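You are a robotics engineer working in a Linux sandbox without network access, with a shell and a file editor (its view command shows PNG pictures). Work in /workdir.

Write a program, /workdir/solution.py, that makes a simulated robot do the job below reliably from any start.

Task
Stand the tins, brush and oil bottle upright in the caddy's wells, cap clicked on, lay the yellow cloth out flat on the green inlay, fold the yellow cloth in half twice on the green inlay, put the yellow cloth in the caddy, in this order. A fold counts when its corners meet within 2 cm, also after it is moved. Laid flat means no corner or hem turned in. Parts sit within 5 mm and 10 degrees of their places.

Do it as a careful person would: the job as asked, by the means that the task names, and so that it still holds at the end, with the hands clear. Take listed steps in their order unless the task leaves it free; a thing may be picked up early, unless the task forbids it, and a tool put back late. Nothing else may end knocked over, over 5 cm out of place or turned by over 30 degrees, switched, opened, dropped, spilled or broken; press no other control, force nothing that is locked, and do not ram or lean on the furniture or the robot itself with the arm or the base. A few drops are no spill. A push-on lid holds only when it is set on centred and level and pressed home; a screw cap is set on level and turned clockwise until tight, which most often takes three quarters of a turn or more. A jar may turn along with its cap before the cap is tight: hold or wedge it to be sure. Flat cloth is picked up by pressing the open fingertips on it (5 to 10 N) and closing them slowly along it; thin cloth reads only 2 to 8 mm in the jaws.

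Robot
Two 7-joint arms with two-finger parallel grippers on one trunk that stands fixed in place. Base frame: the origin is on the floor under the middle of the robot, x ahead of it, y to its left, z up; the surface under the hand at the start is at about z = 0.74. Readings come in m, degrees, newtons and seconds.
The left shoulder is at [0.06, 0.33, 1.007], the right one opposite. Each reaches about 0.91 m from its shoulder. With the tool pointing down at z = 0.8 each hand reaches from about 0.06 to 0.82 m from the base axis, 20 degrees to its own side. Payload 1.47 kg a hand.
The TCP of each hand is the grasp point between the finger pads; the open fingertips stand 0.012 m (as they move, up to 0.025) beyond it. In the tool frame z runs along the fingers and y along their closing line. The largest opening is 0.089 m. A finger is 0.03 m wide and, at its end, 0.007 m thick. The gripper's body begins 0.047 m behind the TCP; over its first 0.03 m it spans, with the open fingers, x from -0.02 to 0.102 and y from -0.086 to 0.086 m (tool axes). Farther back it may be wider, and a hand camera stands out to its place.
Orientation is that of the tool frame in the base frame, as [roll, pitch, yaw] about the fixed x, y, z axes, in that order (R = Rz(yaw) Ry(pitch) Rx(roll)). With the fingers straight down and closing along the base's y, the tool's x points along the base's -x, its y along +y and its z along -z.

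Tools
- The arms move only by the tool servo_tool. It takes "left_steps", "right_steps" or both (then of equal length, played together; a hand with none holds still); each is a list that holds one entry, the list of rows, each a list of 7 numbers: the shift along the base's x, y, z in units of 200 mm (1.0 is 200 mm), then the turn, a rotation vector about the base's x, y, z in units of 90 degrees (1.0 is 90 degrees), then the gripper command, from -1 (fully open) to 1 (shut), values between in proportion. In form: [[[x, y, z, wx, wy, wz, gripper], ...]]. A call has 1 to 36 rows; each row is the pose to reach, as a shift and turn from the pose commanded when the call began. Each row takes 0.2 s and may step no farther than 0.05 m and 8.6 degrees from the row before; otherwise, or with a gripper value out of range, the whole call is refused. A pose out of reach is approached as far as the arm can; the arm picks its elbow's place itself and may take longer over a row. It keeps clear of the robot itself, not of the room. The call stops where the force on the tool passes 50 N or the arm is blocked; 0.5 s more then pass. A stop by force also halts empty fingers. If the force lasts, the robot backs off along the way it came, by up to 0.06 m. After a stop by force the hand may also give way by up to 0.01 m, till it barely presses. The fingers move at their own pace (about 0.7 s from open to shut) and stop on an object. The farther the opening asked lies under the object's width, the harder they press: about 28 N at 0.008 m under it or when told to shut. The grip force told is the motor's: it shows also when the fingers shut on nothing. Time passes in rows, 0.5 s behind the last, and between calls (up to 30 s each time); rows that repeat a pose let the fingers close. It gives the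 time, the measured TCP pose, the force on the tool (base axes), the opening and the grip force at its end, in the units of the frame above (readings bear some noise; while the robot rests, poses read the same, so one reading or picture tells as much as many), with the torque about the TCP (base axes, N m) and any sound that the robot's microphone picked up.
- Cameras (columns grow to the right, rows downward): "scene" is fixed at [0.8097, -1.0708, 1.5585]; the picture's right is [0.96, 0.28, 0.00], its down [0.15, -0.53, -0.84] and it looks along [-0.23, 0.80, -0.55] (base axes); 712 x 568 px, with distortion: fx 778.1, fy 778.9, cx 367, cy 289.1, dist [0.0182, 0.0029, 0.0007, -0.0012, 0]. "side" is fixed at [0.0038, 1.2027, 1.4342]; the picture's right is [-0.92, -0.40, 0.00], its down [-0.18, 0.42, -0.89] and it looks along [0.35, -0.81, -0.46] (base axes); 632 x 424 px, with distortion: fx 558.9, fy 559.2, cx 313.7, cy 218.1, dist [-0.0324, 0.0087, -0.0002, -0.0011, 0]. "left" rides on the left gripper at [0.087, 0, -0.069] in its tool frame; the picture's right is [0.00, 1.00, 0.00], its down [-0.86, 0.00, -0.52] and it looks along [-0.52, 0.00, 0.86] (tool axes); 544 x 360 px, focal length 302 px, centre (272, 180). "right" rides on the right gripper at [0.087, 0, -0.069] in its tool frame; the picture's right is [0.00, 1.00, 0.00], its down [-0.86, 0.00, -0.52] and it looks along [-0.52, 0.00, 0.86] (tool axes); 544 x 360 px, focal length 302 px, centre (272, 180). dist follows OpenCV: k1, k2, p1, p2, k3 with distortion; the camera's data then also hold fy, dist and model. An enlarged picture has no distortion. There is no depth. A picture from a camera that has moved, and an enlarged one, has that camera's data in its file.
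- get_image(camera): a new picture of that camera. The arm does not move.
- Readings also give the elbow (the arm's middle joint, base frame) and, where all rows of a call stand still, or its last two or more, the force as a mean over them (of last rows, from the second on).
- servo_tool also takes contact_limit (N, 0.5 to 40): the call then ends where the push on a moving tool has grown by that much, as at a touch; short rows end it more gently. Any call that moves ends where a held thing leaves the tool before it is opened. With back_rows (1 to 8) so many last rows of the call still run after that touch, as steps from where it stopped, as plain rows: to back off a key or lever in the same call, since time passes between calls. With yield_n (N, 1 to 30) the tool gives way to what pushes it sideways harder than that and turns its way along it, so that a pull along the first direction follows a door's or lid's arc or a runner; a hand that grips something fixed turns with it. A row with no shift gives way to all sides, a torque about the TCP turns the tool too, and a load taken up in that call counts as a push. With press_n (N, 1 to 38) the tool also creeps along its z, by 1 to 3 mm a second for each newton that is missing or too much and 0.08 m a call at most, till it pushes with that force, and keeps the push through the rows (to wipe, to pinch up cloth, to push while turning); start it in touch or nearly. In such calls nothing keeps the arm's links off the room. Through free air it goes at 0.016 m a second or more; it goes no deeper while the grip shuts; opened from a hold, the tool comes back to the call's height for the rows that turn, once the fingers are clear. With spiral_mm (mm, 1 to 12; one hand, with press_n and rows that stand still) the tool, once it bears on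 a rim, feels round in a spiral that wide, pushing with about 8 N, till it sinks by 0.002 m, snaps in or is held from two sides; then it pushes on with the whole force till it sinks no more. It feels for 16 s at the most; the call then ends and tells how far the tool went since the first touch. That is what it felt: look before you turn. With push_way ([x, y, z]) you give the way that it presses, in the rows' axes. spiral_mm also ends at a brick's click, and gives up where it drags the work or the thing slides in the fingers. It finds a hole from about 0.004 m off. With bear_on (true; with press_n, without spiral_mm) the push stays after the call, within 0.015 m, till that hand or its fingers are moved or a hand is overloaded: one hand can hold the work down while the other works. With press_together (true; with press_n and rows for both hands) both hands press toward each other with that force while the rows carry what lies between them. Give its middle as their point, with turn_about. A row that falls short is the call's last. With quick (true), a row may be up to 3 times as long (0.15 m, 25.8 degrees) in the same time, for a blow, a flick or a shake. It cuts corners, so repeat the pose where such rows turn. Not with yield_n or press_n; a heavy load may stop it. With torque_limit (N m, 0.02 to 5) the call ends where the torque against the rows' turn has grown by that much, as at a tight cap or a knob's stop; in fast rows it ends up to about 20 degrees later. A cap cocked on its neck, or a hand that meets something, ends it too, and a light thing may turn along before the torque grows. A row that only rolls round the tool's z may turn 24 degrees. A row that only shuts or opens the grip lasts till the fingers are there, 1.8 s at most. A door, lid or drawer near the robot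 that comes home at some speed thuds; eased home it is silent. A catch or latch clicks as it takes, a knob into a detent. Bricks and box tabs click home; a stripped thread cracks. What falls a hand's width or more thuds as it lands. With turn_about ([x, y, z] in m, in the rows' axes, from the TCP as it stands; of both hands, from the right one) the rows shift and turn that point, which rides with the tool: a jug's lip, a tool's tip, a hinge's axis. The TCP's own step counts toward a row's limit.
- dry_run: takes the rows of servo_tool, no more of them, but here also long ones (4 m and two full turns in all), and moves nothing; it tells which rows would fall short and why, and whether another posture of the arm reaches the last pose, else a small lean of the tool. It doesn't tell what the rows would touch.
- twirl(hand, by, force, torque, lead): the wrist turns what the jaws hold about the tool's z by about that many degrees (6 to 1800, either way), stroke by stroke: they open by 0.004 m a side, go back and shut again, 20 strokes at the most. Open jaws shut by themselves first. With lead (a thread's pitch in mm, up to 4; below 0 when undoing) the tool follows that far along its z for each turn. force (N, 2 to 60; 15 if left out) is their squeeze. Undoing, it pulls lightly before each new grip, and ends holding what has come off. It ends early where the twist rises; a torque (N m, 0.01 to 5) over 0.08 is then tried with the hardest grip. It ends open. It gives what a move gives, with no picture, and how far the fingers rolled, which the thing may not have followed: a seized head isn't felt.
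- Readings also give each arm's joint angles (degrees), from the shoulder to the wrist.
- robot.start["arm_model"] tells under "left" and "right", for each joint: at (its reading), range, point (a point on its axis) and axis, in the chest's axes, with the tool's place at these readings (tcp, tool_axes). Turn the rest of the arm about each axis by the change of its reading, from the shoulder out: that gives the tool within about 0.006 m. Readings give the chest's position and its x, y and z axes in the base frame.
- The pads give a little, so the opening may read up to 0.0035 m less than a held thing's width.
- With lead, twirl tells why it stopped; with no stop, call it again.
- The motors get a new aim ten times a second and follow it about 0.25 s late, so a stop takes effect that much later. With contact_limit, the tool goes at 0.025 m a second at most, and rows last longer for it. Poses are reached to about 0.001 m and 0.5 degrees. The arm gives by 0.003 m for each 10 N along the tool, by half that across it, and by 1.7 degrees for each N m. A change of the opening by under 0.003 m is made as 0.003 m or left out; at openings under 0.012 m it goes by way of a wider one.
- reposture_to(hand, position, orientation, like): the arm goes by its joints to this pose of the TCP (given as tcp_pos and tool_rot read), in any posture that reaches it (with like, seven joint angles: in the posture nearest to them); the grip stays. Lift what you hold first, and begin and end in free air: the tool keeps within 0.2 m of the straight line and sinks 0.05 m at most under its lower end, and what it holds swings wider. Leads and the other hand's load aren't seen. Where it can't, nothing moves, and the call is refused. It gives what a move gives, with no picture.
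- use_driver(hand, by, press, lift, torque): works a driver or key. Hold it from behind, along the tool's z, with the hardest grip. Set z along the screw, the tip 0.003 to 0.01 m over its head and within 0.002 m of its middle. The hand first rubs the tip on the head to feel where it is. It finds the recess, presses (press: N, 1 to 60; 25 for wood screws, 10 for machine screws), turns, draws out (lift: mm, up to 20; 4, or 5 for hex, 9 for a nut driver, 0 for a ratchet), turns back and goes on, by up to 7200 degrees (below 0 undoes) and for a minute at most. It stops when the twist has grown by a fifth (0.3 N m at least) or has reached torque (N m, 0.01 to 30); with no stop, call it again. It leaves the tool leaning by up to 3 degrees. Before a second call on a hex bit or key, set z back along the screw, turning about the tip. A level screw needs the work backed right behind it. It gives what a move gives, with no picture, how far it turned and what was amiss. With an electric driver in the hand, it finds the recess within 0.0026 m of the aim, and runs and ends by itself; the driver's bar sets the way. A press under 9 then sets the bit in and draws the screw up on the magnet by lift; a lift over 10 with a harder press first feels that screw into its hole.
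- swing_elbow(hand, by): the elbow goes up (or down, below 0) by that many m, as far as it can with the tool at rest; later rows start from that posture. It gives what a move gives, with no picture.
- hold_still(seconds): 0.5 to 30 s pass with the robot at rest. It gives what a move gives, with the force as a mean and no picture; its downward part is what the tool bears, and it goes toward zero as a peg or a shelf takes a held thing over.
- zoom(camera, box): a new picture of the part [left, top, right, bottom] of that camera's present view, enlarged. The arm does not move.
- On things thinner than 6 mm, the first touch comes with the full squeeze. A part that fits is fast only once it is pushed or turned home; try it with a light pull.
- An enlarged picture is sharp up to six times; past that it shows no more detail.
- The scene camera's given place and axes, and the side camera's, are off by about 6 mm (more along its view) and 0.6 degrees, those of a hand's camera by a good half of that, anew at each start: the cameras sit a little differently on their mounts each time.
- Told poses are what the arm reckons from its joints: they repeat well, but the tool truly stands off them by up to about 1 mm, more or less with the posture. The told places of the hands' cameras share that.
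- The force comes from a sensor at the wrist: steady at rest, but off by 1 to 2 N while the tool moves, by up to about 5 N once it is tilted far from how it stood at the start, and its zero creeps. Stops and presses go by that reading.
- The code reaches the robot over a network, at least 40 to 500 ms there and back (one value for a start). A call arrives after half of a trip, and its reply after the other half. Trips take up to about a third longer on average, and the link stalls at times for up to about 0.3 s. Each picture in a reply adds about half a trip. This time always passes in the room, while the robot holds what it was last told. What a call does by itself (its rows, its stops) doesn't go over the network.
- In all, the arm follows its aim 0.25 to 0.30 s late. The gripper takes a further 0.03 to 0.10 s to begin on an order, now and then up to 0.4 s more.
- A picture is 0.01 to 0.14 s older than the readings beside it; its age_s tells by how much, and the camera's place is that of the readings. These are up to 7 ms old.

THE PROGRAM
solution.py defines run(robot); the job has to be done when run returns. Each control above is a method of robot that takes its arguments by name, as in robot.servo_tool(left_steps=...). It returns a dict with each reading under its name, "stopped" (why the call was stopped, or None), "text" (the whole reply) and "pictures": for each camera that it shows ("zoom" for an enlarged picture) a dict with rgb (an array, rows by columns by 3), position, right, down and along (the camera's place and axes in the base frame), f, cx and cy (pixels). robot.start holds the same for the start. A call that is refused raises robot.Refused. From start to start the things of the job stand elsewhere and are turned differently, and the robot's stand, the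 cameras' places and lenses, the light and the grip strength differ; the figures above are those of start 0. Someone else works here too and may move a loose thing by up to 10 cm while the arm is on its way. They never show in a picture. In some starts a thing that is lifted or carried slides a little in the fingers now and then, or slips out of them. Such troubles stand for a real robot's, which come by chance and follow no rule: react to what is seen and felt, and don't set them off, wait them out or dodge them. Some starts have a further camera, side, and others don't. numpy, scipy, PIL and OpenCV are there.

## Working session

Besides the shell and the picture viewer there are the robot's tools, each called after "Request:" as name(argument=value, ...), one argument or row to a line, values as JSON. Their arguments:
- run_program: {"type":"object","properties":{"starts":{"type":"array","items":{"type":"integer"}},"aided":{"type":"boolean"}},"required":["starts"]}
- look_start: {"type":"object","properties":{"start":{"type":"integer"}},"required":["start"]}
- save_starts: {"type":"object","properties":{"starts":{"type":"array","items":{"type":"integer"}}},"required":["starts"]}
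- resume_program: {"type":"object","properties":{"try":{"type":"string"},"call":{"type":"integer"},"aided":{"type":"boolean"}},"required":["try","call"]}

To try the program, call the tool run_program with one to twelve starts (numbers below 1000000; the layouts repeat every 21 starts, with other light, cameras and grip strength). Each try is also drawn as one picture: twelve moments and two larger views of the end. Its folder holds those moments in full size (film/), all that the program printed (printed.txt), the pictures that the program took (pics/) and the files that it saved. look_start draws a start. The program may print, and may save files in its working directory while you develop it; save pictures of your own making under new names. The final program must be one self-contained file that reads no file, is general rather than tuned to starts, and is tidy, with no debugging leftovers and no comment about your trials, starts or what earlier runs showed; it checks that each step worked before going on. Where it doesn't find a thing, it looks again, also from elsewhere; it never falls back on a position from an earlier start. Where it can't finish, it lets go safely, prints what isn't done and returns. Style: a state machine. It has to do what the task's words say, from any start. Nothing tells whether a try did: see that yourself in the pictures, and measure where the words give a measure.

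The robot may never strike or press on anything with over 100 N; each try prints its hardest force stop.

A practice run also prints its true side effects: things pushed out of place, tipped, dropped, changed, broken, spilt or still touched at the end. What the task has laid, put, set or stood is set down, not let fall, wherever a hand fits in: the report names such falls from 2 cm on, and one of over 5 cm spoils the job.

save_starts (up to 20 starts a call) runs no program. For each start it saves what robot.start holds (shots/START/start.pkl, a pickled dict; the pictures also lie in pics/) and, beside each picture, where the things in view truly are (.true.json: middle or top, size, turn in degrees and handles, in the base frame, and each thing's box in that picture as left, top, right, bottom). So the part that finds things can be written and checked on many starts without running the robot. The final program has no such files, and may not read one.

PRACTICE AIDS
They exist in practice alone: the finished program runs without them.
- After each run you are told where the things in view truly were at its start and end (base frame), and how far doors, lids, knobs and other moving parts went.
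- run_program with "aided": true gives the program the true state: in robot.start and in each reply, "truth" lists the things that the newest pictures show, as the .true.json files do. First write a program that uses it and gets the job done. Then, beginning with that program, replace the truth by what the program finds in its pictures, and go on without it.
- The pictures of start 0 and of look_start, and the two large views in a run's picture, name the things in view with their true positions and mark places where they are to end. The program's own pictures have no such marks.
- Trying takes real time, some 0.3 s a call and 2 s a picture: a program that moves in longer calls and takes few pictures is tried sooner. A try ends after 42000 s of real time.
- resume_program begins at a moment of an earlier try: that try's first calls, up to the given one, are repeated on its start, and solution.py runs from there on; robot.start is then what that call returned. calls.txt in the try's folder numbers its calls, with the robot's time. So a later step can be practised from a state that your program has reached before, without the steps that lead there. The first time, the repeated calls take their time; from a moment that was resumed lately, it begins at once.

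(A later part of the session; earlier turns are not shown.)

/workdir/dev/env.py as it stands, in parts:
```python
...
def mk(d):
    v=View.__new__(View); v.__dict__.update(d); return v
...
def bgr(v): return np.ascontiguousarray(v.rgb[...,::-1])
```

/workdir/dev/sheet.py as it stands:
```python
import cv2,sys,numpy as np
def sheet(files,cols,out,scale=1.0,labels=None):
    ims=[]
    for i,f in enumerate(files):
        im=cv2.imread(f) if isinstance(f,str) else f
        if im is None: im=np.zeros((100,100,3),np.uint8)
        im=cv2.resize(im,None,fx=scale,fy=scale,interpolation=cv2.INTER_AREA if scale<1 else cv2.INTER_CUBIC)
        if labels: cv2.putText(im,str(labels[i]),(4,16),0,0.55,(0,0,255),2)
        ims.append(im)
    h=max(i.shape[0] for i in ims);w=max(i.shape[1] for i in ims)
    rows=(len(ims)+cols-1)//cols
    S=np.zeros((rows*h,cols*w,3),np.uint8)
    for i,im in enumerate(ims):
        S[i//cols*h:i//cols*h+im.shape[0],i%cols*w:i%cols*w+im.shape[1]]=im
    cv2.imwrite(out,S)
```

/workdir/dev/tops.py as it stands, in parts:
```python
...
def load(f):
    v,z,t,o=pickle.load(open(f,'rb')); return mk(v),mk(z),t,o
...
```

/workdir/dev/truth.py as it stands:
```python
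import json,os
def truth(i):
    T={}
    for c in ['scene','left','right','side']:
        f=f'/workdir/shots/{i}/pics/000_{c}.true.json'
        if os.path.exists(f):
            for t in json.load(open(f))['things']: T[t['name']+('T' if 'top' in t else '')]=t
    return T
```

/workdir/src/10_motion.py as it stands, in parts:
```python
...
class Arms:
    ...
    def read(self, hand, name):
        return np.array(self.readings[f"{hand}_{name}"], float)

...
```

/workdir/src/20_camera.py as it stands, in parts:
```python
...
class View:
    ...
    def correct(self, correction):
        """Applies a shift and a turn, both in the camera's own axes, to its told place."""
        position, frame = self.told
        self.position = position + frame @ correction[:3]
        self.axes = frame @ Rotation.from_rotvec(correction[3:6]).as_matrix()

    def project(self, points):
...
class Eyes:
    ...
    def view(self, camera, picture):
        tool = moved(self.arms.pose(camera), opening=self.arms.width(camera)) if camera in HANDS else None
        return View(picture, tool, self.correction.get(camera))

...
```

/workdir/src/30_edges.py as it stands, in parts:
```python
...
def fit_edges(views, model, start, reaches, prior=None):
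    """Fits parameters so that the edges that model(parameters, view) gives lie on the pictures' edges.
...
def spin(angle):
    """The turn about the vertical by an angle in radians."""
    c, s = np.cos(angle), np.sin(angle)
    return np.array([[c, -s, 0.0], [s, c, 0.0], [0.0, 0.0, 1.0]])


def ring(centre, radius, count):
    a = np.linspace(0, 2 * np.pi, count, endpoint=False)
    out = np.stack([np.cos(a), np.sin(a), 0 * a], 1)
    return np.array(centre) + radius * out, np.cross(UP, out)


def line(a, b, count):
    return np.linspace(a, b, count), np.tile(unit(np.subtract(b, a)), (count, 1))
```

```bash
cd /workdir; cat src/20_camera.py src/30_edges.py; cat dev/debug.py dev/env.py
```

```text
# ----------------------------------------------------------------------------
# Pictures
# ----------------------------------------------------------------------------

class View:
    """A picture together with the place of its camera."""

    def __init__(self, picture, tool=None, correction=None):
        self.rgb = np.ascontiguousarray(picture["rgb"])
        self.position = np.array(picture["position"], float)
        self.axes = np.array([picture["right"], picture["down"], picture["along"]], float).T
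        self.focal = np.array([picture["f"], picture.get("fy", picture["f"])], float)
        self.centre = np.array([picture["cx"], picture["cy"]], float) - 0.5
        self.distortion = np.array(picture.get("dist", np.zeros(5)), float)
        self.tool = tool
        self.told = self.position, self.axes
        if correction is not None:
            self.correct(correction)

    def correct(self, correction):
        """Applies a shift and a turn, both in the camera's own axes, to its told place."""
        position, frame = self.told
        self.position = position + frame @ correction[:3]
        self.axes = frame @ Rotation.from_rotvec(correction[3:6]).as_matrix()

    def project(self, points):
        local = (np.asarray(points, float) - self.position) @ self.axes
        xy = local[..., :2] / np.maximum(local[..., 2:], 1e-4)
        if self.distortion.any():
            k1, k2, p1, p2, k3 = self.distortion
            x, y = np.clip(xy[..., 0], -1.2, 1.2), np.clip(xy[..., 1], -1.2, 1.2)
            r2 = x * x + y * y
            radial = 1 + r2 * (k1 + r2 * (k2 + r2 * k3))
            xy = np.stack([x * radial + 2 * p1 * x * y + p2 * (r2 + 2 * x * x),
                           y * radial + p1 * (r2 + 2 * y * y) + 2 * p2 * x * y], -1)
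        return xy * self.focal + self.centre

    def rays(self, pixels):
        xy = (np.asarray(pixels, float) - self.centre) / self.focal
        if self.distortion.any():
            xy = cv2.undistortPoints(xy.reshape(-1, 1, 2), np.eye(3), self.distortion).reshape(xy.shape)
        return np.concatenate([xy, np.ones_like(xy[..., :1])], -1) @ self.axes.T

    def on_level(self, pixels, z):
        """Where the pixels' rays meet the height z."""
        rays = self.rays(pixels)
        return self.position + rays * ((z - self.position[2]) / np.minimum(rays[..., 2:], -1e-3))

    def shows(self, points, margin=0):
        u = self.project(points)
        height, width = self.rgb.shape[:2]
        return ((u[..., 0] > margin) & (u[..., 0] < width - 1 - margin)
                & (u[..., 1] > margin) & (u[..., 1] < height - 1 - margin))

    def sample(self, image, points):
        u = self.project(points).astype(np.float32)
        if u.ndim == 2:
            return self.sample(image, np.asarray(points)[None])[0]
        return cv2.remap(image, u[..., 0], u[..., 1], cv2.INTER_LINEAR)

    def fingers(self):
        """The part of a hand camera's picture that its own fingers may hide."""
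        mask = np.zeros(self.rgb.shape[:2], np.uint8)
        if self.tool is not None:
            half, tip = self.tool[6] / 2, tip_length(self.tool[6])
            for s in (-1, 1):
                for ys, zs in (((half - 0.003, half + 0.014), (tip + 0.002, -0.03)),
                               ((half - 0.003, half + 0.035), (tip - 0.036, -0.055))):
                    box = np.array([(x, s * y, z) for x in (-0.018, 0.018) for y in ys for z in zs])
                    u = self.project(self.tool[:3] + box @ axes(self.tool).T)
                    cv2.fillConvexPoly(mask, cv2.convexHull(np.round(u).astype(np.int32)), 1)
        return mask > 0


class Plan:
    """A level grid on the table onto which pictures are laid; its rows run along x, its columns along y."""

    def __init__(self, low, high, cell):
        self.low, self.cell = np.array(low, float), cell
        self.shape = tuple(np.round((np.array(high) - self.low) / cell).astype(int))

    def points(self, z):
        i, j = np.indices(self.shape)
        return np.stack([self.low[0] + i * self.cell, self.low[1] + j * self.cell, np.full(self.shape, z)], -1)

    def place(self, index):
        return self.low + np.asarray(index, float) * self.cell

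    def index(self, xy):
        return (np.asarray(xy, float)[..., :2] - self.low) / self.cell

    def value(self, image, xy):
        index = np.moveaxis(np.atleast_2d(self.index(xy)), -1, 0)
        return ndimage.map_coordinates(np.asarray(image, np.float32), index, order=1)

    def lay(self, view, z):
        """The picture laid onto the height z, and where it is valid."""
        points = self.points(z)
        clear = view.sample((~view.fingers()).astype(np.float32), points) > 0.99
        return view.sample(view.rgb, points), clear


class Eyes:
    """Takes pictures, with each camera's mounting error taken out as far as it is known."""

    def __init__(self, arms):
        self.arms = arms
        self.correction = {}

    def view(self, camera, picture):
        tool = moved(self.arms.pose(camera), opening=self.arms.width(camera)) if camera in HANDS else None
        return View(picture, tool, self.correction.get(camera))

    def look(self, camera):
        return self.view(camera, self.arms.call("get_image", camera=camera)["pictures"][camera])

    def zoom(self, camera, whole, points):
        """An enlarged picture of the part of the view `whole` that holds the points."""
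        height, width = whole.rgb.shape[:2]
        u = whole.project(points)
        size = np.clip(max(np.ptp(u[:, 0]) / width, np.ptp(u[:, 1]) / height), 1 / 6, 1)
        half = size * np.array([width, height]) / 2
        middle = np.clip((u.min(0) + u.max(0)) / 2, half, np.array([width, height]) - half)
        box = [int(round(v)) for v in (*(middle - half), *(middle + half))]
        return self.view(camera, self.arms.call("zoom", camera=camera, box=box)["pictures"]["zoom"])


def viewing(target, distance, face=0.0, slant=0.0, opening=WIDE):
    """The hand pose whose camera looks at the target; with no slant it looks straight down,
    with a positive one it stands off to the camera's side of the hand."""
    q = pose((0, 0, 0), face, 31.1 - slant, opening)
    frame = axes(q)
    along = frame @ np.array([-0.517, 0.0, 0.856])
    q[:3] = np.asarray(target, float) - distance * along - frame @ CAMERA_MOUNT
    return q


def shares(rgb, blur=0.8):
    """Each colour's share of a pixel's brightness, and that brightness."""
    image = cv2.GaussianBlur(rgb.astype(np.float32), (0, 0), blur) if blur else rgb.astype(np.float32)
    total = image.sum(-1) + 6
    return image[..., 0] / total, image[..., 1] / total, image[..., 2] / total, total / 3


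def pieces(mask, least=1):
    """The connected pieces of a mask, largest first."""
    count, labels, stats, _ = cv2.connectedComponentsWithStats(mask.astype(np.uint8))
    order = sorted(range(1, count), key=lambda k: -stats[k, cv2.CC_STAT_AREA])
    return [labels == k for k in order[:12] if stats[k, cv2.CC_STAT_AREA] >= least]


def disc(radius):
    return cv2.getStructuringElement(cv2.MORPH_ELLIPSE, (2 * radius + 1, 2 * radius + 1))


def opened(mask, radius):
    return cv2.morphologyEx(mask.astype(np.uint8), cv2.MORPH_OPEN, disc(radius)) > 0


def closed(mask, radius):
    return cv2.morphologyEx(mask.astype(np.uint8), cv2.MORPH_CLOSE, disc(radius)) > 0


def outline(mask):
    """The outer border of a mask as (row, column) points."""
    borders, _ = cv2.findContours(mask.astype(np.uint8), cv2.RETR_EXTERNAL, cv2.CHAIN_APPROX_NONE)
    return max(borders, key=len)[:, 0, ::-1].astype(float)


# ----------------------------------------------------------------------------
# Fitting a model's edges to a picture
# ----------------------------------------------------------------------------

def edge_image(view):
    if not hasattr(view, "edges"):
        view.edges = cv2.GaussianBlur(np.log(view.rgb.astype(np.float32) + 20), (0, 0), 0.9)
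        view.free = cv2.erode((~view.fingers()).astype(np.uint8), disc(2)).astype(np.float32)
    return view.edges


def match_edges(view, points, tangents, reach):
    """Seeks the picture's edge across each model edge point, within `reach` metres.
    Returns the edges' pixels, their normals (in metres per pixel) and weights."""
    image = edge_image(view)
    u = view.project(points)
    t = view.project(points + 1e-3 * tangents) - u
    normals = np.stack([-t[:, 1], t[:, 0]], 1) / (np.linalg.norm(t, axis=1, keepdims=True) + 1e-9)
    metre = view.focal[0] / np.median(np.linalg.norm(points - view.position, axis=1))
    span = max(reach * metre, 2.0)
    offsets = np.arange(-np.ceil(span + 2), np.ceil(span + 2) + 0.1, 0.5)
    grid = (u[:, None] + offsets[None, :, None] * normals[:, None]).astype(np.float32)
    profile = cv2.remap(image, grid[..., 0], grid[..., 1], cv2.INTER_CUBIC, borderMode=cv2.BORDER_REPLICATE)
    slope = np.linalg.norm(profile[:, 4:] - profile[:, :-4], axis=2)
    offsets = offsets[2:-2]
    best = np.clip(np.argmax(slope * np.exp(-0.5 * (offsets / span) ** 2), 1), 1, len(offsets) - 2)
    a, b, c = (slope[np.arange(len(u)), best + k] for k in (-1, 0, 1))
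    found = offsets[best] + 0.5 * np.clip(0.5 * (a - c) / np.minimum(a - 2 * b + c, -1e-6), -1, 1)
    seen = view.shows(points, 3) & (view.sample(view.free, points) > 0.99)
    return u + found[:, None] * normals, normals / metre, seen * np.clip((b - 0.03) / 0.1, 0, 1)


def fit_edges(views, model, start, reaches, prior=None):
    """Fits parameters so that the edges that model(parameters, view) gives lie on the pictures' edges.
    model returns a function of the parameters that yields the points, and their tangents.
    Returns the parameters and the share of the points in view that found their edge."""
    x, share = np.array(start, float), 0.0
    for reach in reaches:
        matches = []
        for view in views:
            points, tangents = model(x, view)
            matches.append((view, points, *match_edges(view, points(x), tangents, reach)))

        def errors(y):
            found = []
            for view, points, pixels, normals, weights in matches:
                p = points(y)
                found.append(weights * ((view.project(p) - pixels) * normals).sum(1))
            return np.concatenate(found + ([prior(y)] if prior else []))

        x = least_squares(errors, x, loss="cauchy", f_scale=max(reach / 4, 0.0003), x_scale=0.001, max_nfev=12).x
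        good = shown = 0
        for view, points, pixels, normals, weights in matches:
            p = points(x)
            close = np.abs(((view.project(p) - pixels) * normals).sum(1)) < max(0.0006, 0.7 * norm(normals[0]))
            good += (close & (weights > 0.3)).sum()
            shown += (view.shows(p, 3) & (view.sample(view.free, p) > 0.99)).sum()
        share = good / max(shown, 20)
    return x, share


def spin(angle):
    """The turn about the vertical by an angle in radians."""
    c, s = np.cos(angle), np.sin(angle)
    return np.array([[c, -s, 0.0], [s, c, 0.0], [0.0, 0.0, 1.0]])


def ring(centre, radius, count):
    a = np.linspace(0, 2 * np.pi, count, endpoint=False)
    out = np.stack([np.cos(a), np.sin(a), 0 * a], 1)
    return np.array(centre) + radius * out, np.cross(UP, out)


def line(a, b, count):
    return np.linspace(a, b, count), np.tile(unit(np.subtract(b, a)), (count, 1))

# ---- development only
import time as _time, pickle as _pickle
_LOG=open('log.txt','w')
def log(*a):
    print(*a,file=_LOG); _LOG.flush()
_call0=Arms.call
_N=[0]; _T0=_time.time(); TRUTH={}
def _call(self,name,**k):
    t=_time.time()
    try: r=_call0(self,name,**k)
    except Trouble as e:
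        log('REFUSED',e); raise
    _N[0]+=1
    s=f'#{_N[0]} {name} t={r.get("time_s")} real{_time.time()-t:.0f}'
    if name=='servo_tool':
        s+=' '+str({a:b for a,b in k.items() if 'steps' not in a} or '')
        for h in HANDS:
            if h+'_steps' in k:
                s+=f' n{len(k[h+"_steps"][0])} {h[0].upper()}{np.round(self.pose(h)[:3],4).tolist()}{np.round(self.pose(h)[3:6]).astype(int).tolist()} F{r[h+"_wrist_force"]} w{r[h+"_width"]} g{r[h+"_finger_force"]}'
        extra=[l for l in r['text'].split('\n') if not l.startswith(('time_s','left_','right_','chest','left joints','right joints'))]
        if extra: s+=' | '+' '.join(extra)[:200]
    elif name=='dry_run': s+=' '+r['text'][:400]
    else: s+=' '+str(k)
    if r.get('truth'):
        for x in r['truth']:
            TRUTH[x['name']+('T' if 'top' in x else '')]=x
    log(s)
    return r
Arms.call=_call
for _x in []: pass
def truth0(robot):
    for x in robot.start.get('truth',[]): TRUTH[x['name']+('T' if 'top' in x else '')]=x
def logcloth(tag=''):
    if 'yellow cloth' not in TRUTH: return None
    t=TRUTH['yellow cloth']; c=np.array(t['own_corners'])
    log('   CLOTH',tag,t['own_corners'],t['lies_open'],t['top_z'],'sides',np.round(np.linalg.norm(c-np.roll(c,-1,0),axis=1),3))
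    return c
import sys,glob,pickle,numpy as np,cv2,os
sys.path.insert(0,'/workdir/dev')
from sheet import sheet
from truth import truth
for _f in sorted(glob.glob('/workdir/src/*.py')):
    exec(compile(open(_f).read(),_f,'exec'),globals())
np.set_printoptions(precision=4,suppress=True,linewidth=170)
def mk(d):
    v=View.__new__(View); v.__dict__.update(d); return v
def startview(i,cam):
    d=pickle.load(open(f'/workdir/shots/{i}/start.pkl','rb'))
    tool=None
    if cam in HANDS:
        R=Rotation.from_euler('xyz',d[cam+'_tool_rot'],degrees=True).as_matrix(); f,l=face_and_lean(R,180)
        tool=pose(d[cam+'_tcp_pos'],f,l,0.089)
    return View(d['pictures'][cam],tool)
def bgr(v): return np.ascontiguousarray(v.rgb[...,::-1])
```

```bash
cd /workdir; cat dev/fitcaddy.py dev/e5.py dev/cloth1.py dev/e4.py dev/truth.py dev/sheet.py dev/tops.py
```

```text
exec(open('/workdir/dev/env.py').read())
for s in [2,6,10,14,17]:
    D,T=pickle.load(open(f'/workdir/runs/008_start{s}/views.pkl','rb'))
    V=[mk(D[k]) for k in ['c0','c1','c2','c3','c4','c5']]
    c=T['caddy']['centre']
    def geo(x):
        P=[ring([x[10+3*k],x[11+3*k],0],x[12+3*k],40) for k in range(4)]
        P+=[line([a*0.125,-0.12,0],[a*0.125,0.12,0],20) for a in(-1,1)]+[line([-0.115,a*0.1325,0],[0.115,a*0.1325,0],20) for a in (-1,1)]+[line([-0.11,x[22],0],[0.11,x[22],0],20)]
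        return np.vstack([p[0] for p in P]),np.vstack([p[1] for p in P])
    def model(x,view):
        def points(y):
            view.correct(y[4:10]); return geo(y)[0]@spin(y[2]).T+[y[0],y[1],y[3]]
        return points,geo(x)[1]@spin(x[2]).T
    x0=[c[0],c[1],0,0.766]+[0]*6+[-0.09,-0.098,0.025,-0.02,-0.098,0.021,0.042,-0.098,0.017,0.097,-0.098,0.009,-0.0625]
    x,sh=fit_edges(V,model,x0,[0.01,0.007,0.005,0.003,0.002,0.0015],lambda y:np.r_[y[4:7]*0.05,y[7:10]*0.02])
    print(s,c,np.round(x[:4],4),np.round(x[4:7]*1000,1),np.round(np.degrees(x[7:10]),2),round(sh,2),'\n   ',np.round(x[10:]*1000,2))
    pickle.dump(x[4:10],open(f'/workdir/dev/corr{s}.pkl','wb'))
    if s==2:
        out=[]
        for v in V[:3]:
            im=cv2.resize(bgr(v),None,fx=2,fy=2)
            for u in v.project(model(x,v)[0](x)): cv2.circle(im,tuple(np.round(u*2+0.5).astype(int)),1,(0,0,255),-1)
            out.append(im)
        sheet(out[:2],2,'/workdir/dev/a.png',0.8)
def run(robot):
    A=Arms(robot); E=Eyes(A); truth0(robot); D={}
    def shot(name,q,target=None,r=0.03,whole=True):
        try: A.go({'right':[q]})
        except Trouble as e: log(name,e)
        v=E.look('right'); D[name]=v.__dict__
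        if target is not None:
            pts=np.array(target)+np.array(list(itertools.product((-r,r),repeat=3)))
            D[name+'_z']=E.zoom('right',v,pts).__dict__
    A.go({'left':[pose([0.36,0.36,1.08],0)],'right':[viewing([0.42,-0.25,0.74],0.5,90)]})
    shot('s90',viewing([0.52,-0.25,0.74],0.5,90))
    shot('s0',viewing([0.42,-0.25,0.74],0.5,0))
    cad=np.array(TRUTH['caddy']['centre']); w=cad+[0,-0.1,0.013]
    shot('c0',viewing(w,0.28,0)); shot('c1',viewing(w,0.28,-90,0)); shot('c2',viewing(w,0.28,-140,31)); shot('c3',viewing(w,0.28,0,10));shot('c4',viewing(w,0.28,90,0)); shot('c5',viewing(w,0.28,140,31))
    for n,r in [('polish tin',0.03),('wax tin',0.03),('oil bottle',0.04),('black bottle cap',0.015),('dusting brush',0.04)]:
        c=np.array(TRUTH[n]['centre'])
        shot(n+'_top',viewing(c,0.24,90),c,r)
    for n,r in [('polish tin',0.03),('wax tin',0.03),('oil bottle',0.04),('black bottle cap',0.015),('dusting brush',0.04)]:
        c=np.array(TRUTH[n]['centre'])
        shot(n+'_side',viewing(c,0.24,150,55),c,r)
    _pickle.dump((D,TRUTH),open('views.pkl','wb'))

TZ=0.74
def pinching(point, face, lean, opening, lift=0.0):
    q = pose((0, 0, 0), face, lean, opening)
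    heel = -0.0147 * np.clip(lean / 8, -1, 1)
    q[:3] = at(point, TZ + lift) - axes(q) @ [heel, 0, tip_length(opening)]
    return q

class C1:
    def __init__(s,robot):
        s.A=Arms(robot); s.E=Eyes(s.A); truth0(robot); s.k=0
        if 'green inlayT' not in TRUTH: s.E.look('scene')
        s.x0,s.y0=np.array(TRUTH['green inlayT']['top'][:2])-[0.28,0.355]
        s.yc=s.y0+0.19
        x0,y0=s.x0,s.y0
        # obstacles: t-shirt and caddy as spheres
        P=[(x0+0.186+dx,y0+0.51+dy,0.76,0.045) for dx in (-0.06,0,0.06) for dy in (-0.04,0.02,0.07)]
        P+=[(x0+0.115+dx,y0-0.02,0.756,0.011) for dx in np.arange(0,0.251,0.0125)]
        P=np.array(P); s.obst=(P[:,:3],P[:,3])
    def look(s,tag=''):
        A=s.A
        L=viewing([s.x0+0.15,s.yc,TZ],0.48); R=pose([0.42,s.y0-0.12,1.0],0,0)
        A.go({'left':[moved(A.pose('left'),z=max(0.9,A.pose('left')[2])),L],'right':[moved(A.pose('right'),z=max(0.9,A.pose('right')[2])),R]})
        v=s.E.look('left'); c=logcloth(tag)
        plan=Plan((s.x0-0.08,s.y0-0.12),(s.x0+0.5,s.y0+0.5),0.001)
        im,ok=plan.lay(v,TZ+0.002); r,g,b,i=shares(im)
        m=ndimage.binary_fill_holes(pieces(opened((r-b>0.25)&(r>g)&ok,2))[0])
        o=plan.place(outline(m))
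        z=s.E.zoom('left',v,np.array([at(o.min(0)-0.015,TZ),at(o.max(0)+0.015,TZ)]))
        _pickle.dump((v.__dict__,z.__dict__,TRUTH['yellow cloth'],(s.x0,s.y0)),open(f'top{s.k:02d}.pkl','wb')); s.k+=1
        return plan,m,o,c
    def options(s,h,point,way,w,turn=(0,15,-15,30,-30,45,-45,60,-60,90)):
        out=[]
        for d in turn:
            for flip in (90,-90):
                face=outward(h,point); face=face+wrap(way+d+flip-face)
                for lean in (0,10,-10,15,-15,20,25,30,35,40,45,50):
                    q=pinching(point,face,lean,w)
                    if not (in_reach(h,q) and in_reach(h,moved(q,(0,0,0.1)))) or abs(face-outward(h,q))>135: continue
                    if gap_between(hand_spheres(q),s.obst)<0.003: continue
                    out.append((abs(d)/30+abs(lean)/25+abs(face-outward(h,q))/300,q,arm_spheres(h,q)))
        return sorted(out,key=lambda o:o[0])[:40]
    def plan(s,G,w=0.03,**k):
        best=None
        for a,b in (G,G[::-1]):
            line=wrap(azimuth(a[0]-b[0])-90)
            if abs(line)>115: continue
            for cl,ql,sl in s.options('left',*a,w,**k):
                for cr,qr,sr in s.options('right',*b,w,**k):
                    c=cl+cr+abs(line)/60
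                    if best and c>=best[0]: break
                    gap=gap_between(sl,sr)
                    if gap<0.012: continue
                    c+=max(0,0.05-gap)*20
                    if not best or c<best[0]: best=(c,{'left':ql,'right':qr})
        return best
    def pinch(s,Q,press=7):
        A=s.A
        A.go({h:[moved(q,(0,0,0.13)),moved(q,(0,0,0.03)),moved(q,(0,0,0.008))] for h,q in Q.items()})
        A.move({h:[moved(A.pose(h),(0,0,0.0002*k),opening=q[6]*(1-k/4)) for k in (0,1,2,3,4,4)] for h,q in Q.items()},press_n=press,push_way=[0,0,-1])
    def lift_lay(s):
        A=s.A
        Q={h:A.pose(h) for h in HANDS}
        line=Q['left'][:2]-Q['right'][:2]; turn=-wrap(azimuth(line)-90); d=min(norm(line),0.40)
        def form(x,z,d):
            return {h:reaching(h,pose([x,s.yc+SIDE[h]*d/2,z],np.clip(Q[h][3]+turn,-125,125),0,0)) for h in HANDS}
        d=max(d-0.03,0.2)
        F=form(s.x0+0.2,1.08,d)
        A.go({h:[moved(Q[h],(0,0,0.10)),F[h]] for h in HANDS})
        log('widths',A.width('left'),A.width('right'))
        A.move({h:[moved(A.pose(h),(0,SIDE[h]*(0.48-d)/2,0))] for h in HANDS},contact_limit=3,step=0.02)
        tips={h:A.pose(h)[:3]+A.frame(h)[:,2]*0.02 for h in HANDS}
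        d=norm(tips['left']-tips['right']); log('TAUT',d,A.force('left'),A.force('right'))
        s.E.look('scene'); logcloth('taut'); log(tips)
        d-=0.008
        hang=0.385 if d<0.31 else 0.31
        def tipform(x,z,d):
            F=form(x,z,d)
            for h in HANDS:
                for _ in range(2):
                    tip=np.array([x,s.yc+SIDE[h]*d/2,z]); F[h][:3]=tip-axes(F[h])[:,2]*0.024; F[h]=reaching(h,F[h])
            return F
        xe=s.x0+0.025
        W=[tipform(xe+hang+0.03,TZ+hang+0.02,d)]*3+[tipform(xe+hang-0.04,TZ+hang-0.03,d)]+[tipform(xe+(hang-0.04)*a,TZ+0.008+(hang-0.04)*a,d) for a in (0.75,0.5,0.25,0.08)]+[tipform(xe,TZ+0.006,d)]
        A.go({h:[w[h] for w in W] for h in HANDS},step=0.04)
        s.E.look('scene'); logcloth('down')
        s.release()
    def release(s,hands=HANDS):
        A=s.A
        A.move({h:[moved(A.pose(h),(0,0,0.001),opening=0.015),moved(A.pose(h),(0,0,0.002),opening=0.03),moved(A.pose(h),(0,0,0.003),opening=0.03),moved(A.pose(h),(0,0,0.01),opening=0.03),moved(A.pose(h),(0,0,0.05),opening=0.03)] for h in hands})
    def flatten(s,rounds=5):
        for it in range(rounds+1):
            plan,m,o,c=s.look(f'round{it}')
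            sides=np.linalg.norm(c-np.roll(c,-1,0),axis=1); area=m.sum()*1e-6
            log('AREA',area)
            short=[k for k in range(4) if k%2==0]
            if TRUTH['yellow cloth']['lies_open']>0.97 and abs((c[0]-c[1])[1])>0.2 and min(sides[0],sides[2])>0.265 and min(sides[1],sides[3])>0.365: return True
            if it==rounds: return False
            mid=plan.place(np.argwhere(m).mean(0))
            def inward(p):
                idx=np.argwhere(m); xy=plan.place(idx); near=xy[np.linalg.norm(xy-p,axis=1)<0.03]
                return unit(near.mean(0)-p)
            hull=o[cv2.convexHull((o*1000).astype(np.float32),returnPoints=False)[:,0]]
            cand=[]
            for k in range(4):
                dist=np.linalg.norm(o-c[k,:2],axis=1); p=o[np.argmin(dist)]
                frac=(np.linalg.norm(plan.place(np.argwhere(m))-p,axis=1)<0.025).sum()*1e-6/(np.pi*0.025**2)
                if dist.min()<0.01 and frac<0.36: cand.append((k,p))
            log('visible',[k for k,p in cand])
            cand+=[(None,p) for p in hull[::2]]
            pairs=[]
            for (i,p),(j,q) in itertools.combinations(cand,2):
                sc=norm(p-q)*4+(i is not None)+(j is not None)
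                if i is not None and j is not None: sc+=1+(2 if {i,j} in ({0,1},{2,3}) else 1 if (i-j)%2 else 0)-(p[0]+q[0])
                if norm(p-q)>0.13: pairs.append((sc,i,j,p,q))
            pairs.sort(key=lambda x:-x[0])
            for sc,i,j,p,q in pairs[:15]:
                G=[(x+inward(x)*(0.012 if k is not None else 0.012),azimuth(inward(x))) for k,x in ((i,p),(j,q))]
                best=s.plan(G)
                if best: break
            log('PICK',i,j,p,q,best)
            s.pinch(best[1]); s.lift_lay()
def run(robot):
    s=C1(robot); A=s.A
    A.go({'left':[pose([0.42,0.25,1.05],0)],'right':[pose([0.42,-0.25,1.05],0)]})
    # brush out of the way
    b=TRUTH['dusting brush']; q=pinching(b['centre'][:2],b['yaw'],0,0.035,0.003)
    A.go({'right':[moved(q,(0,0,0.12)),q]}); A.move({'right':[moved(q,opening=0)]*3})
    q2=pinching([s.x0+0.22,s.y0-0.14],0,0,0,0.011)
    A.go({'right':[moved(q,(0,0,0.1),opening=0),moved(q2,(0,0,0.1)),q2,moved(q2,opening=0.035),moved(q2,(0,0,0.15),opening=0.035)]})
    try: print('flat',s.flatten(4),s.k)
    except Trouble as e: print(e)
    print(int(_time.time()-_T0))
import json,os
def truth(i):
    T={}
    for c in ['scene','left','right','side']:
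        f=f'/workdir/shots/{i}/pics/000_{c}.true.json'
        if os.path.exists(f):
            for t in json.load(open(f))['things']: T[t['name']+('T' if 'top' in t else '')]=t
    return T
import cv2,sys,numpy as np
def sheet(files,cols,out,scale=1.0,labels=None):
    ims=[]
    for i,f in enumerate(files):
        im=cv2.imread(f) if isinstance(f,str) else f
        if im is None: im=np.zeros((100,100,3),np.uint8)
        im=cv2.resize(im,None,fx=scale,fy=scale,interpolation=cv2.INTER_AREA if scale<1 else cv2.INTER_CUBIC)
        if labels: cv2.putText(im,str(labels[i]),(4,16),0,0.55,(0,0,255),2)
        ims.append(im)
    h=max(i.shape[0] for i in ims);w=max(i.shape[1] for i in ims)
    rows=(len(ims)+cols-1)//cols
    S=np.zeros((rows*h,cols*w,3),np.uint8)
    for i,im in enumerate(ims):
        S[i//cols*h:i//cols*h+im.shape[0],i%cols*w:i%cols*w+im.shape[1]]=im
    cv2.imwrite(out,S)
import sys,glob,pickle,numpy as np,cv2
sys.path.insert(0,'/workdir/dev')
from sheet import sheet
ns={}
exec(open('/workdir/src/10_motion.py').read()+open('/workdir/src/20_camera.py').read(),ns)
View,Plan=ns['View'],ns['Plan']
def mk(d):
    v=View.__new__(View); v.__dict__.update(d); return v
def load(f):
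    v,z,t,o=pickle.load(open(f,'rb')); return mk(v),mk(z),t,o
def bev(f,cell=0.0016):
    v,z,t,(x0,y0)=load(f)
    plan=Plan((x0-0.06,y0-0.1),(x0+0.46,y0+0.5),cell)
    im,ok=plan.lay(v,0.742); im=cv2.cvtColor(im,cv2.COLOR_RGB2BGR)
    if t:
        for k,c in enumerate(t['own_corners']):
            p=plan.index(v.on_level(v.project(c),0.742))
            cv2.circle(im,(int(p[1]),int(p[0])),3,(255,0,255),1)
    return np.ascontiguousarray(im[::-1,::-1])
if __name__=='__main__':
    F=[];L=[]
    for d in sorted(glob.glob(f'/workdir/runs/{sys.argv[1]}*')):
        for f in sorted(glob.glob(d+'/top*.pkl')):
            F.append(bev(f,float(sys.argv[3]) if len(sys.argv)>3 else 0.002)); L.append(d.split('start')[-1]+':'+f[-6:-4])
    sheet(F,int(sys.argv[2]) if len(sys.argv)>2 else 6,'/workdir/dev/a.png',1,L)
```

View /workdir/start0/pics/000_scene.png

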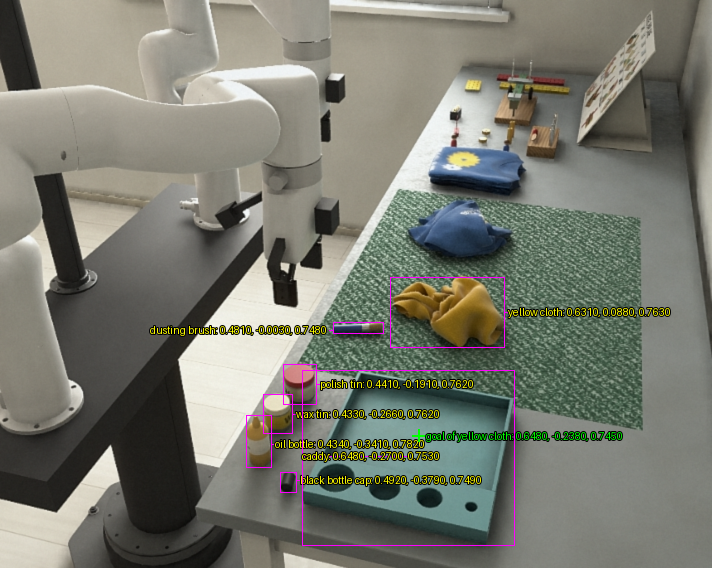

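View /workdir/dev/a.png

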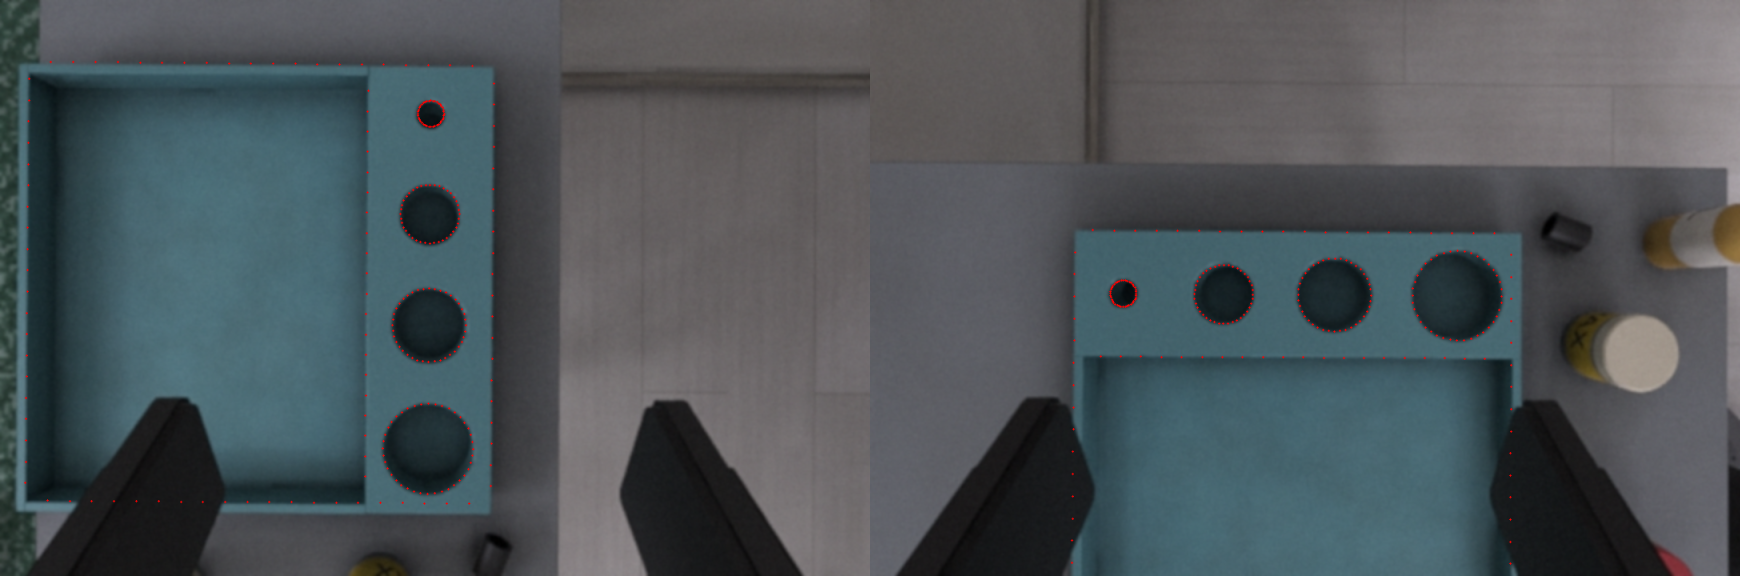

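```bash
cd /workdir; cat > dev/fitcaddy.py <<'EOF'
exec(open('/workdir/dev/env.py').read())
for s in [2,6,10,14,17]:
    D,T=pickle.load(open(f'/workdir/runs/008_start{s}/views.pkl','rb'))
    V=[mk(D[k]) for k in ['c0','c1','c2','c3','c4','c5']]
    c=T['caddy']['centre']
    def geo(x,lines):
        P=[ring([x[10+3*k],x[11+3*k],0],x[12+3*k],40) for k in range(4)]
        if lines:
            P+=[line([a*x[23],-0.12,0],[a*x[23],0.12,0],20) for a in(-1,1)]+[line([-0.115,a*x[24],0],[0.115,a*x[24],0],20) for a in (-1,1)]+[line([-0.11,x[22],0],[0.11,x[22],0],20)]
        return np.vstack([p[0] for p in P]),np.vstack([p[1] for p in P])
    def mod(lines):
      def model(x,view):
        def points(y):
            view.correct(y[4:10]); return geo(y,lines)[0]@spin(y[2]).T+[y[0],y[1],y[3]]
        return points,geo(x,lines)[1]@spin(x[2]).T
      return model
    x0=np.array([c[0],c[1],0,0.766]+[0]*6+[-0.089,-0.0975,0.0255,-0.02,-0.0975,0.021,0.042,-0.0975,0.0168,0.098,-0.0975,0.0078,-0.0625,0.125,0.1325])
    x,sh=fit_edges(V,mod(0),x0,[0.01,0.007,0.005,0.003,0.002],lambda y:np.r_[y[4:7]*0.05,y[7:10]*0.02,(y[10:]-x0[10:])*10])
    x,sh=fit_edges(V,mod(1),x,[0.002,0.002,0.0015,0.001],lambda y:np.r_[y[4:7]*0.05,y[7:10]*0.02])
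    print(s,c,T['caddy'].get('yaw'),np.round(x[:4],4),np.round(x[4:7]*1000,1),np.round(np.degrees(x[7:10]),2),round(sh,2),'\n   ',np.round(x[10:]*1000,2))
    pickle.dump(x[4:10],open(f'/workdir/dev/corr{s}.pkl','wb'))
    if s==2:
        out=[]
        for v in V[:3]:
            im=cv2.resize(bgr(v),None,fx=2,fy=2)
            for u in v.project(mod(1)(x,v)[0](x)): cv2.circle(im,tuple(np.round(u*2+0.5).astype(int)),1,(0,0,255),-1)
            out.append(im)
        sheet(out[:2],2,'/workdir/dev/a.png',0.8)
EOF
time python3 dev/fitcaddy.py; python3 -c "
import json
for t in json.load(open('/workdir/shots/2/pics/000_scene.true.json'))['things']: print(t)"
```

```text
2 [0.698, -0.27, 0.753] -90.0 [ 0.6968 -0.252   0.008   0.7651] [  1.1  -0.9 -40.4] [ 0.41  0.45 -0.81] 0.94 
    [-106.18 -115.72   29.99  -24.02 -115.65   24.43   49.97 -115.6    19.53  116.76 -115.63    8.68  -73.83  149.19  157.71]
6 [0.648, -0.32, 0.753] -90.0 [ 0.6481 -0.3291  0.0071  0.7644] [ 0.3 -1.1 31.2] [ 0.1   0.24 -0.21] 0.93 
    [-80.3  -87.99  22.98 -18.1  -87.92  18.87  37.87 -87.91  15.2   88.36 -88.11   7.05 -56.51 112.72 119.56]
10 [0.548, -0.32, 0.753] -90.0 [ 0.5483 -0.3048  0.0093  0.7656] [ -2.    0.4 -40.4] [-0.01 -0.07 -0.28] 0.96 
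    [-101.38 -111.02   28.8   -23.08 -110.96   23.64   47.45 -110.99   19.    111.33 -111.03    8.8   -71.17  142.2   150.92]
14 [0.598, -0.271, 0.753] -90.0 [ 0.5985 -0.2733 -0.0022  0.7661] [ 1.8 -0.6  2.9] [ 0.14 -0.24  0.25] 0.96 
    [-86.74 -95.12  24.75 -19.64 -95.03  20.28  40.78 -95.08  16.34  95.36 -95.12   7.56 -61.13 121.79 129.29]
17 [0.548, -0.27, 0.753] -90.0 [ 0.547  -0.2689 -0.0001  0.7662] [-1.6 -0.2 -8.4] [-0.02 -0.18  0.37] 0.98 
    [-90.45 -99.26  25.9  -20.38 -99.18  21.22  42.67 -99.19  17.11  99.55 -99.24   7.91 -63.76 127.05 134.77]
{'name': 'polish tin', 'centre': [0.512, -0.211, 0.762], 'size': [0.047, 0.047, 0.044], 'yaw': -117.0, 'tilt': 0, 'foot_top_z': [0.74, 0.784], 'box': [302, 366, 332, 404]}
{'name': 'wax tin', 'centre': [0.519, -0.338, 0.762], 'size': [0.039, 0.039, 0.045], 'yaw': 34.0, 'tilt': 0, 'foot_top_z': [0.74, 0.785], 'box': [276, 424, 302, 463]}
{'name': 'oil bottle', 'centre': [0.472, -0.4, 0.782], 'size': [0.03, 0.03, 0.084], 'yaw': -4.0, 'tilt': 0, 'foot_top_z': [0.74, 0.824], 'box': [231, 439, 256, 483]}
{'name': 'dusting brush', 'centre': [0.526, -0.093, 0.748], 'size': [0.018, 0.018, 0.088], 'yaw': -3.0, 'tilt': 88, 'foot_top_z': [0.738, 0.759], 'box': [328, 336, 375, 357]}
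{'name': 'black bottle cap', 'centre': [0.539, -0.406, 0.749], 'size': [0.018, 0.018, 0.022], 'yaw': -21.0, 'tilt': 90, 'foot_top_z': [0.74, 0.758], 'box': [274, 478, 292, 497]}
{'name': 'yellow cloth', 'centre': [0.761, 0.034, 0.759], 'corners': [[0.66, 0.027, 0.741], [0.794, -0.054, 0.768], [0.866, -0.01, 0.742], [0.744, 0.146, 0.744]], 'top_z': 0.805, 'own_corners': [[0.702, 0.039, 0.741], [0.666, -0.016, 0.762], [0.866, -0.01, 0.742], [0.744, 0.146, 0.744]], 'lies_open': 0.21, 'box': [439, 287, 552, 368]}
{'name': 'green inlay', 'top': [0.738, 0.227, 0.74], 'size': [0.71, 0.56], 'yaw': -90.0}
{'name': 'caddy', 'top': [0.698, -0.238, 0.745], 'size': [0.19, 0.24], 'yaw': -90.0}
{'name': 'caddy', 'centre': [0.698, -0.27, 0.753], 'size': [0.265, 0.25, 0.026], 'yaw': -90.0, 'tilt': 0, 'foot_top_z': [0.74, 0.766], 'box': [304, 364, 510, 550]}
{'name': 'blue t-shirt', 'centre': [0.645, 0.382, 0.762], 'corners': [[0.534, 0.364, 0.755], [0.648, 0.287, 0.756], [0.751, 0.414, 0.75], [0.589, 0.499, 0.745]], 'top_z': 0.805, 'own_corners': [[0.594, 0.359, 0.743], [0.649, 0.388, 0.742], [0.677, 0.32, 0.741], [0.601, 0.497, 0.741]], 'lies_open': 0.22, 'neck': [0.69, 0.417, 0.742], 'box': [431, 178, 533, 243]}
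real	0m14.119s
user	0m25.202s
sys	0m0.261s
```

```bash
cd /workdir; cat > dev/t1.py <<'EOF'
exec(open('/workdir/dev/env.py').read())
ims=[]
for s in [2,6,10,14,17]:
    D,T=pickle.load(open(f'/workdir/runs/008_start{s}/views.pkl','rb'))
    ims+=[bgr(mk(D[k])) for k in ['s90','s0']]
sheet(ims[:9],3,'/workdir/dev/a.png',1)
ims=[]
for s in [6,14]:
    D,T=pickle.load(open(f'/workdir/runs/008_start{s}/views.pkl','rb'))
    for k in ['_top_z','_side_z']:
        ims+=[bgr(mk(D[n+k]))[:,70:-70] for n in ['polish tin','wax tin','oil bottle','black bottle cap','dusting brush']]
sheet(ims,5,'/workdir/dev/b.png',0.85)
EOF
python3 dev/t1.py
```

```text
(no output)
```

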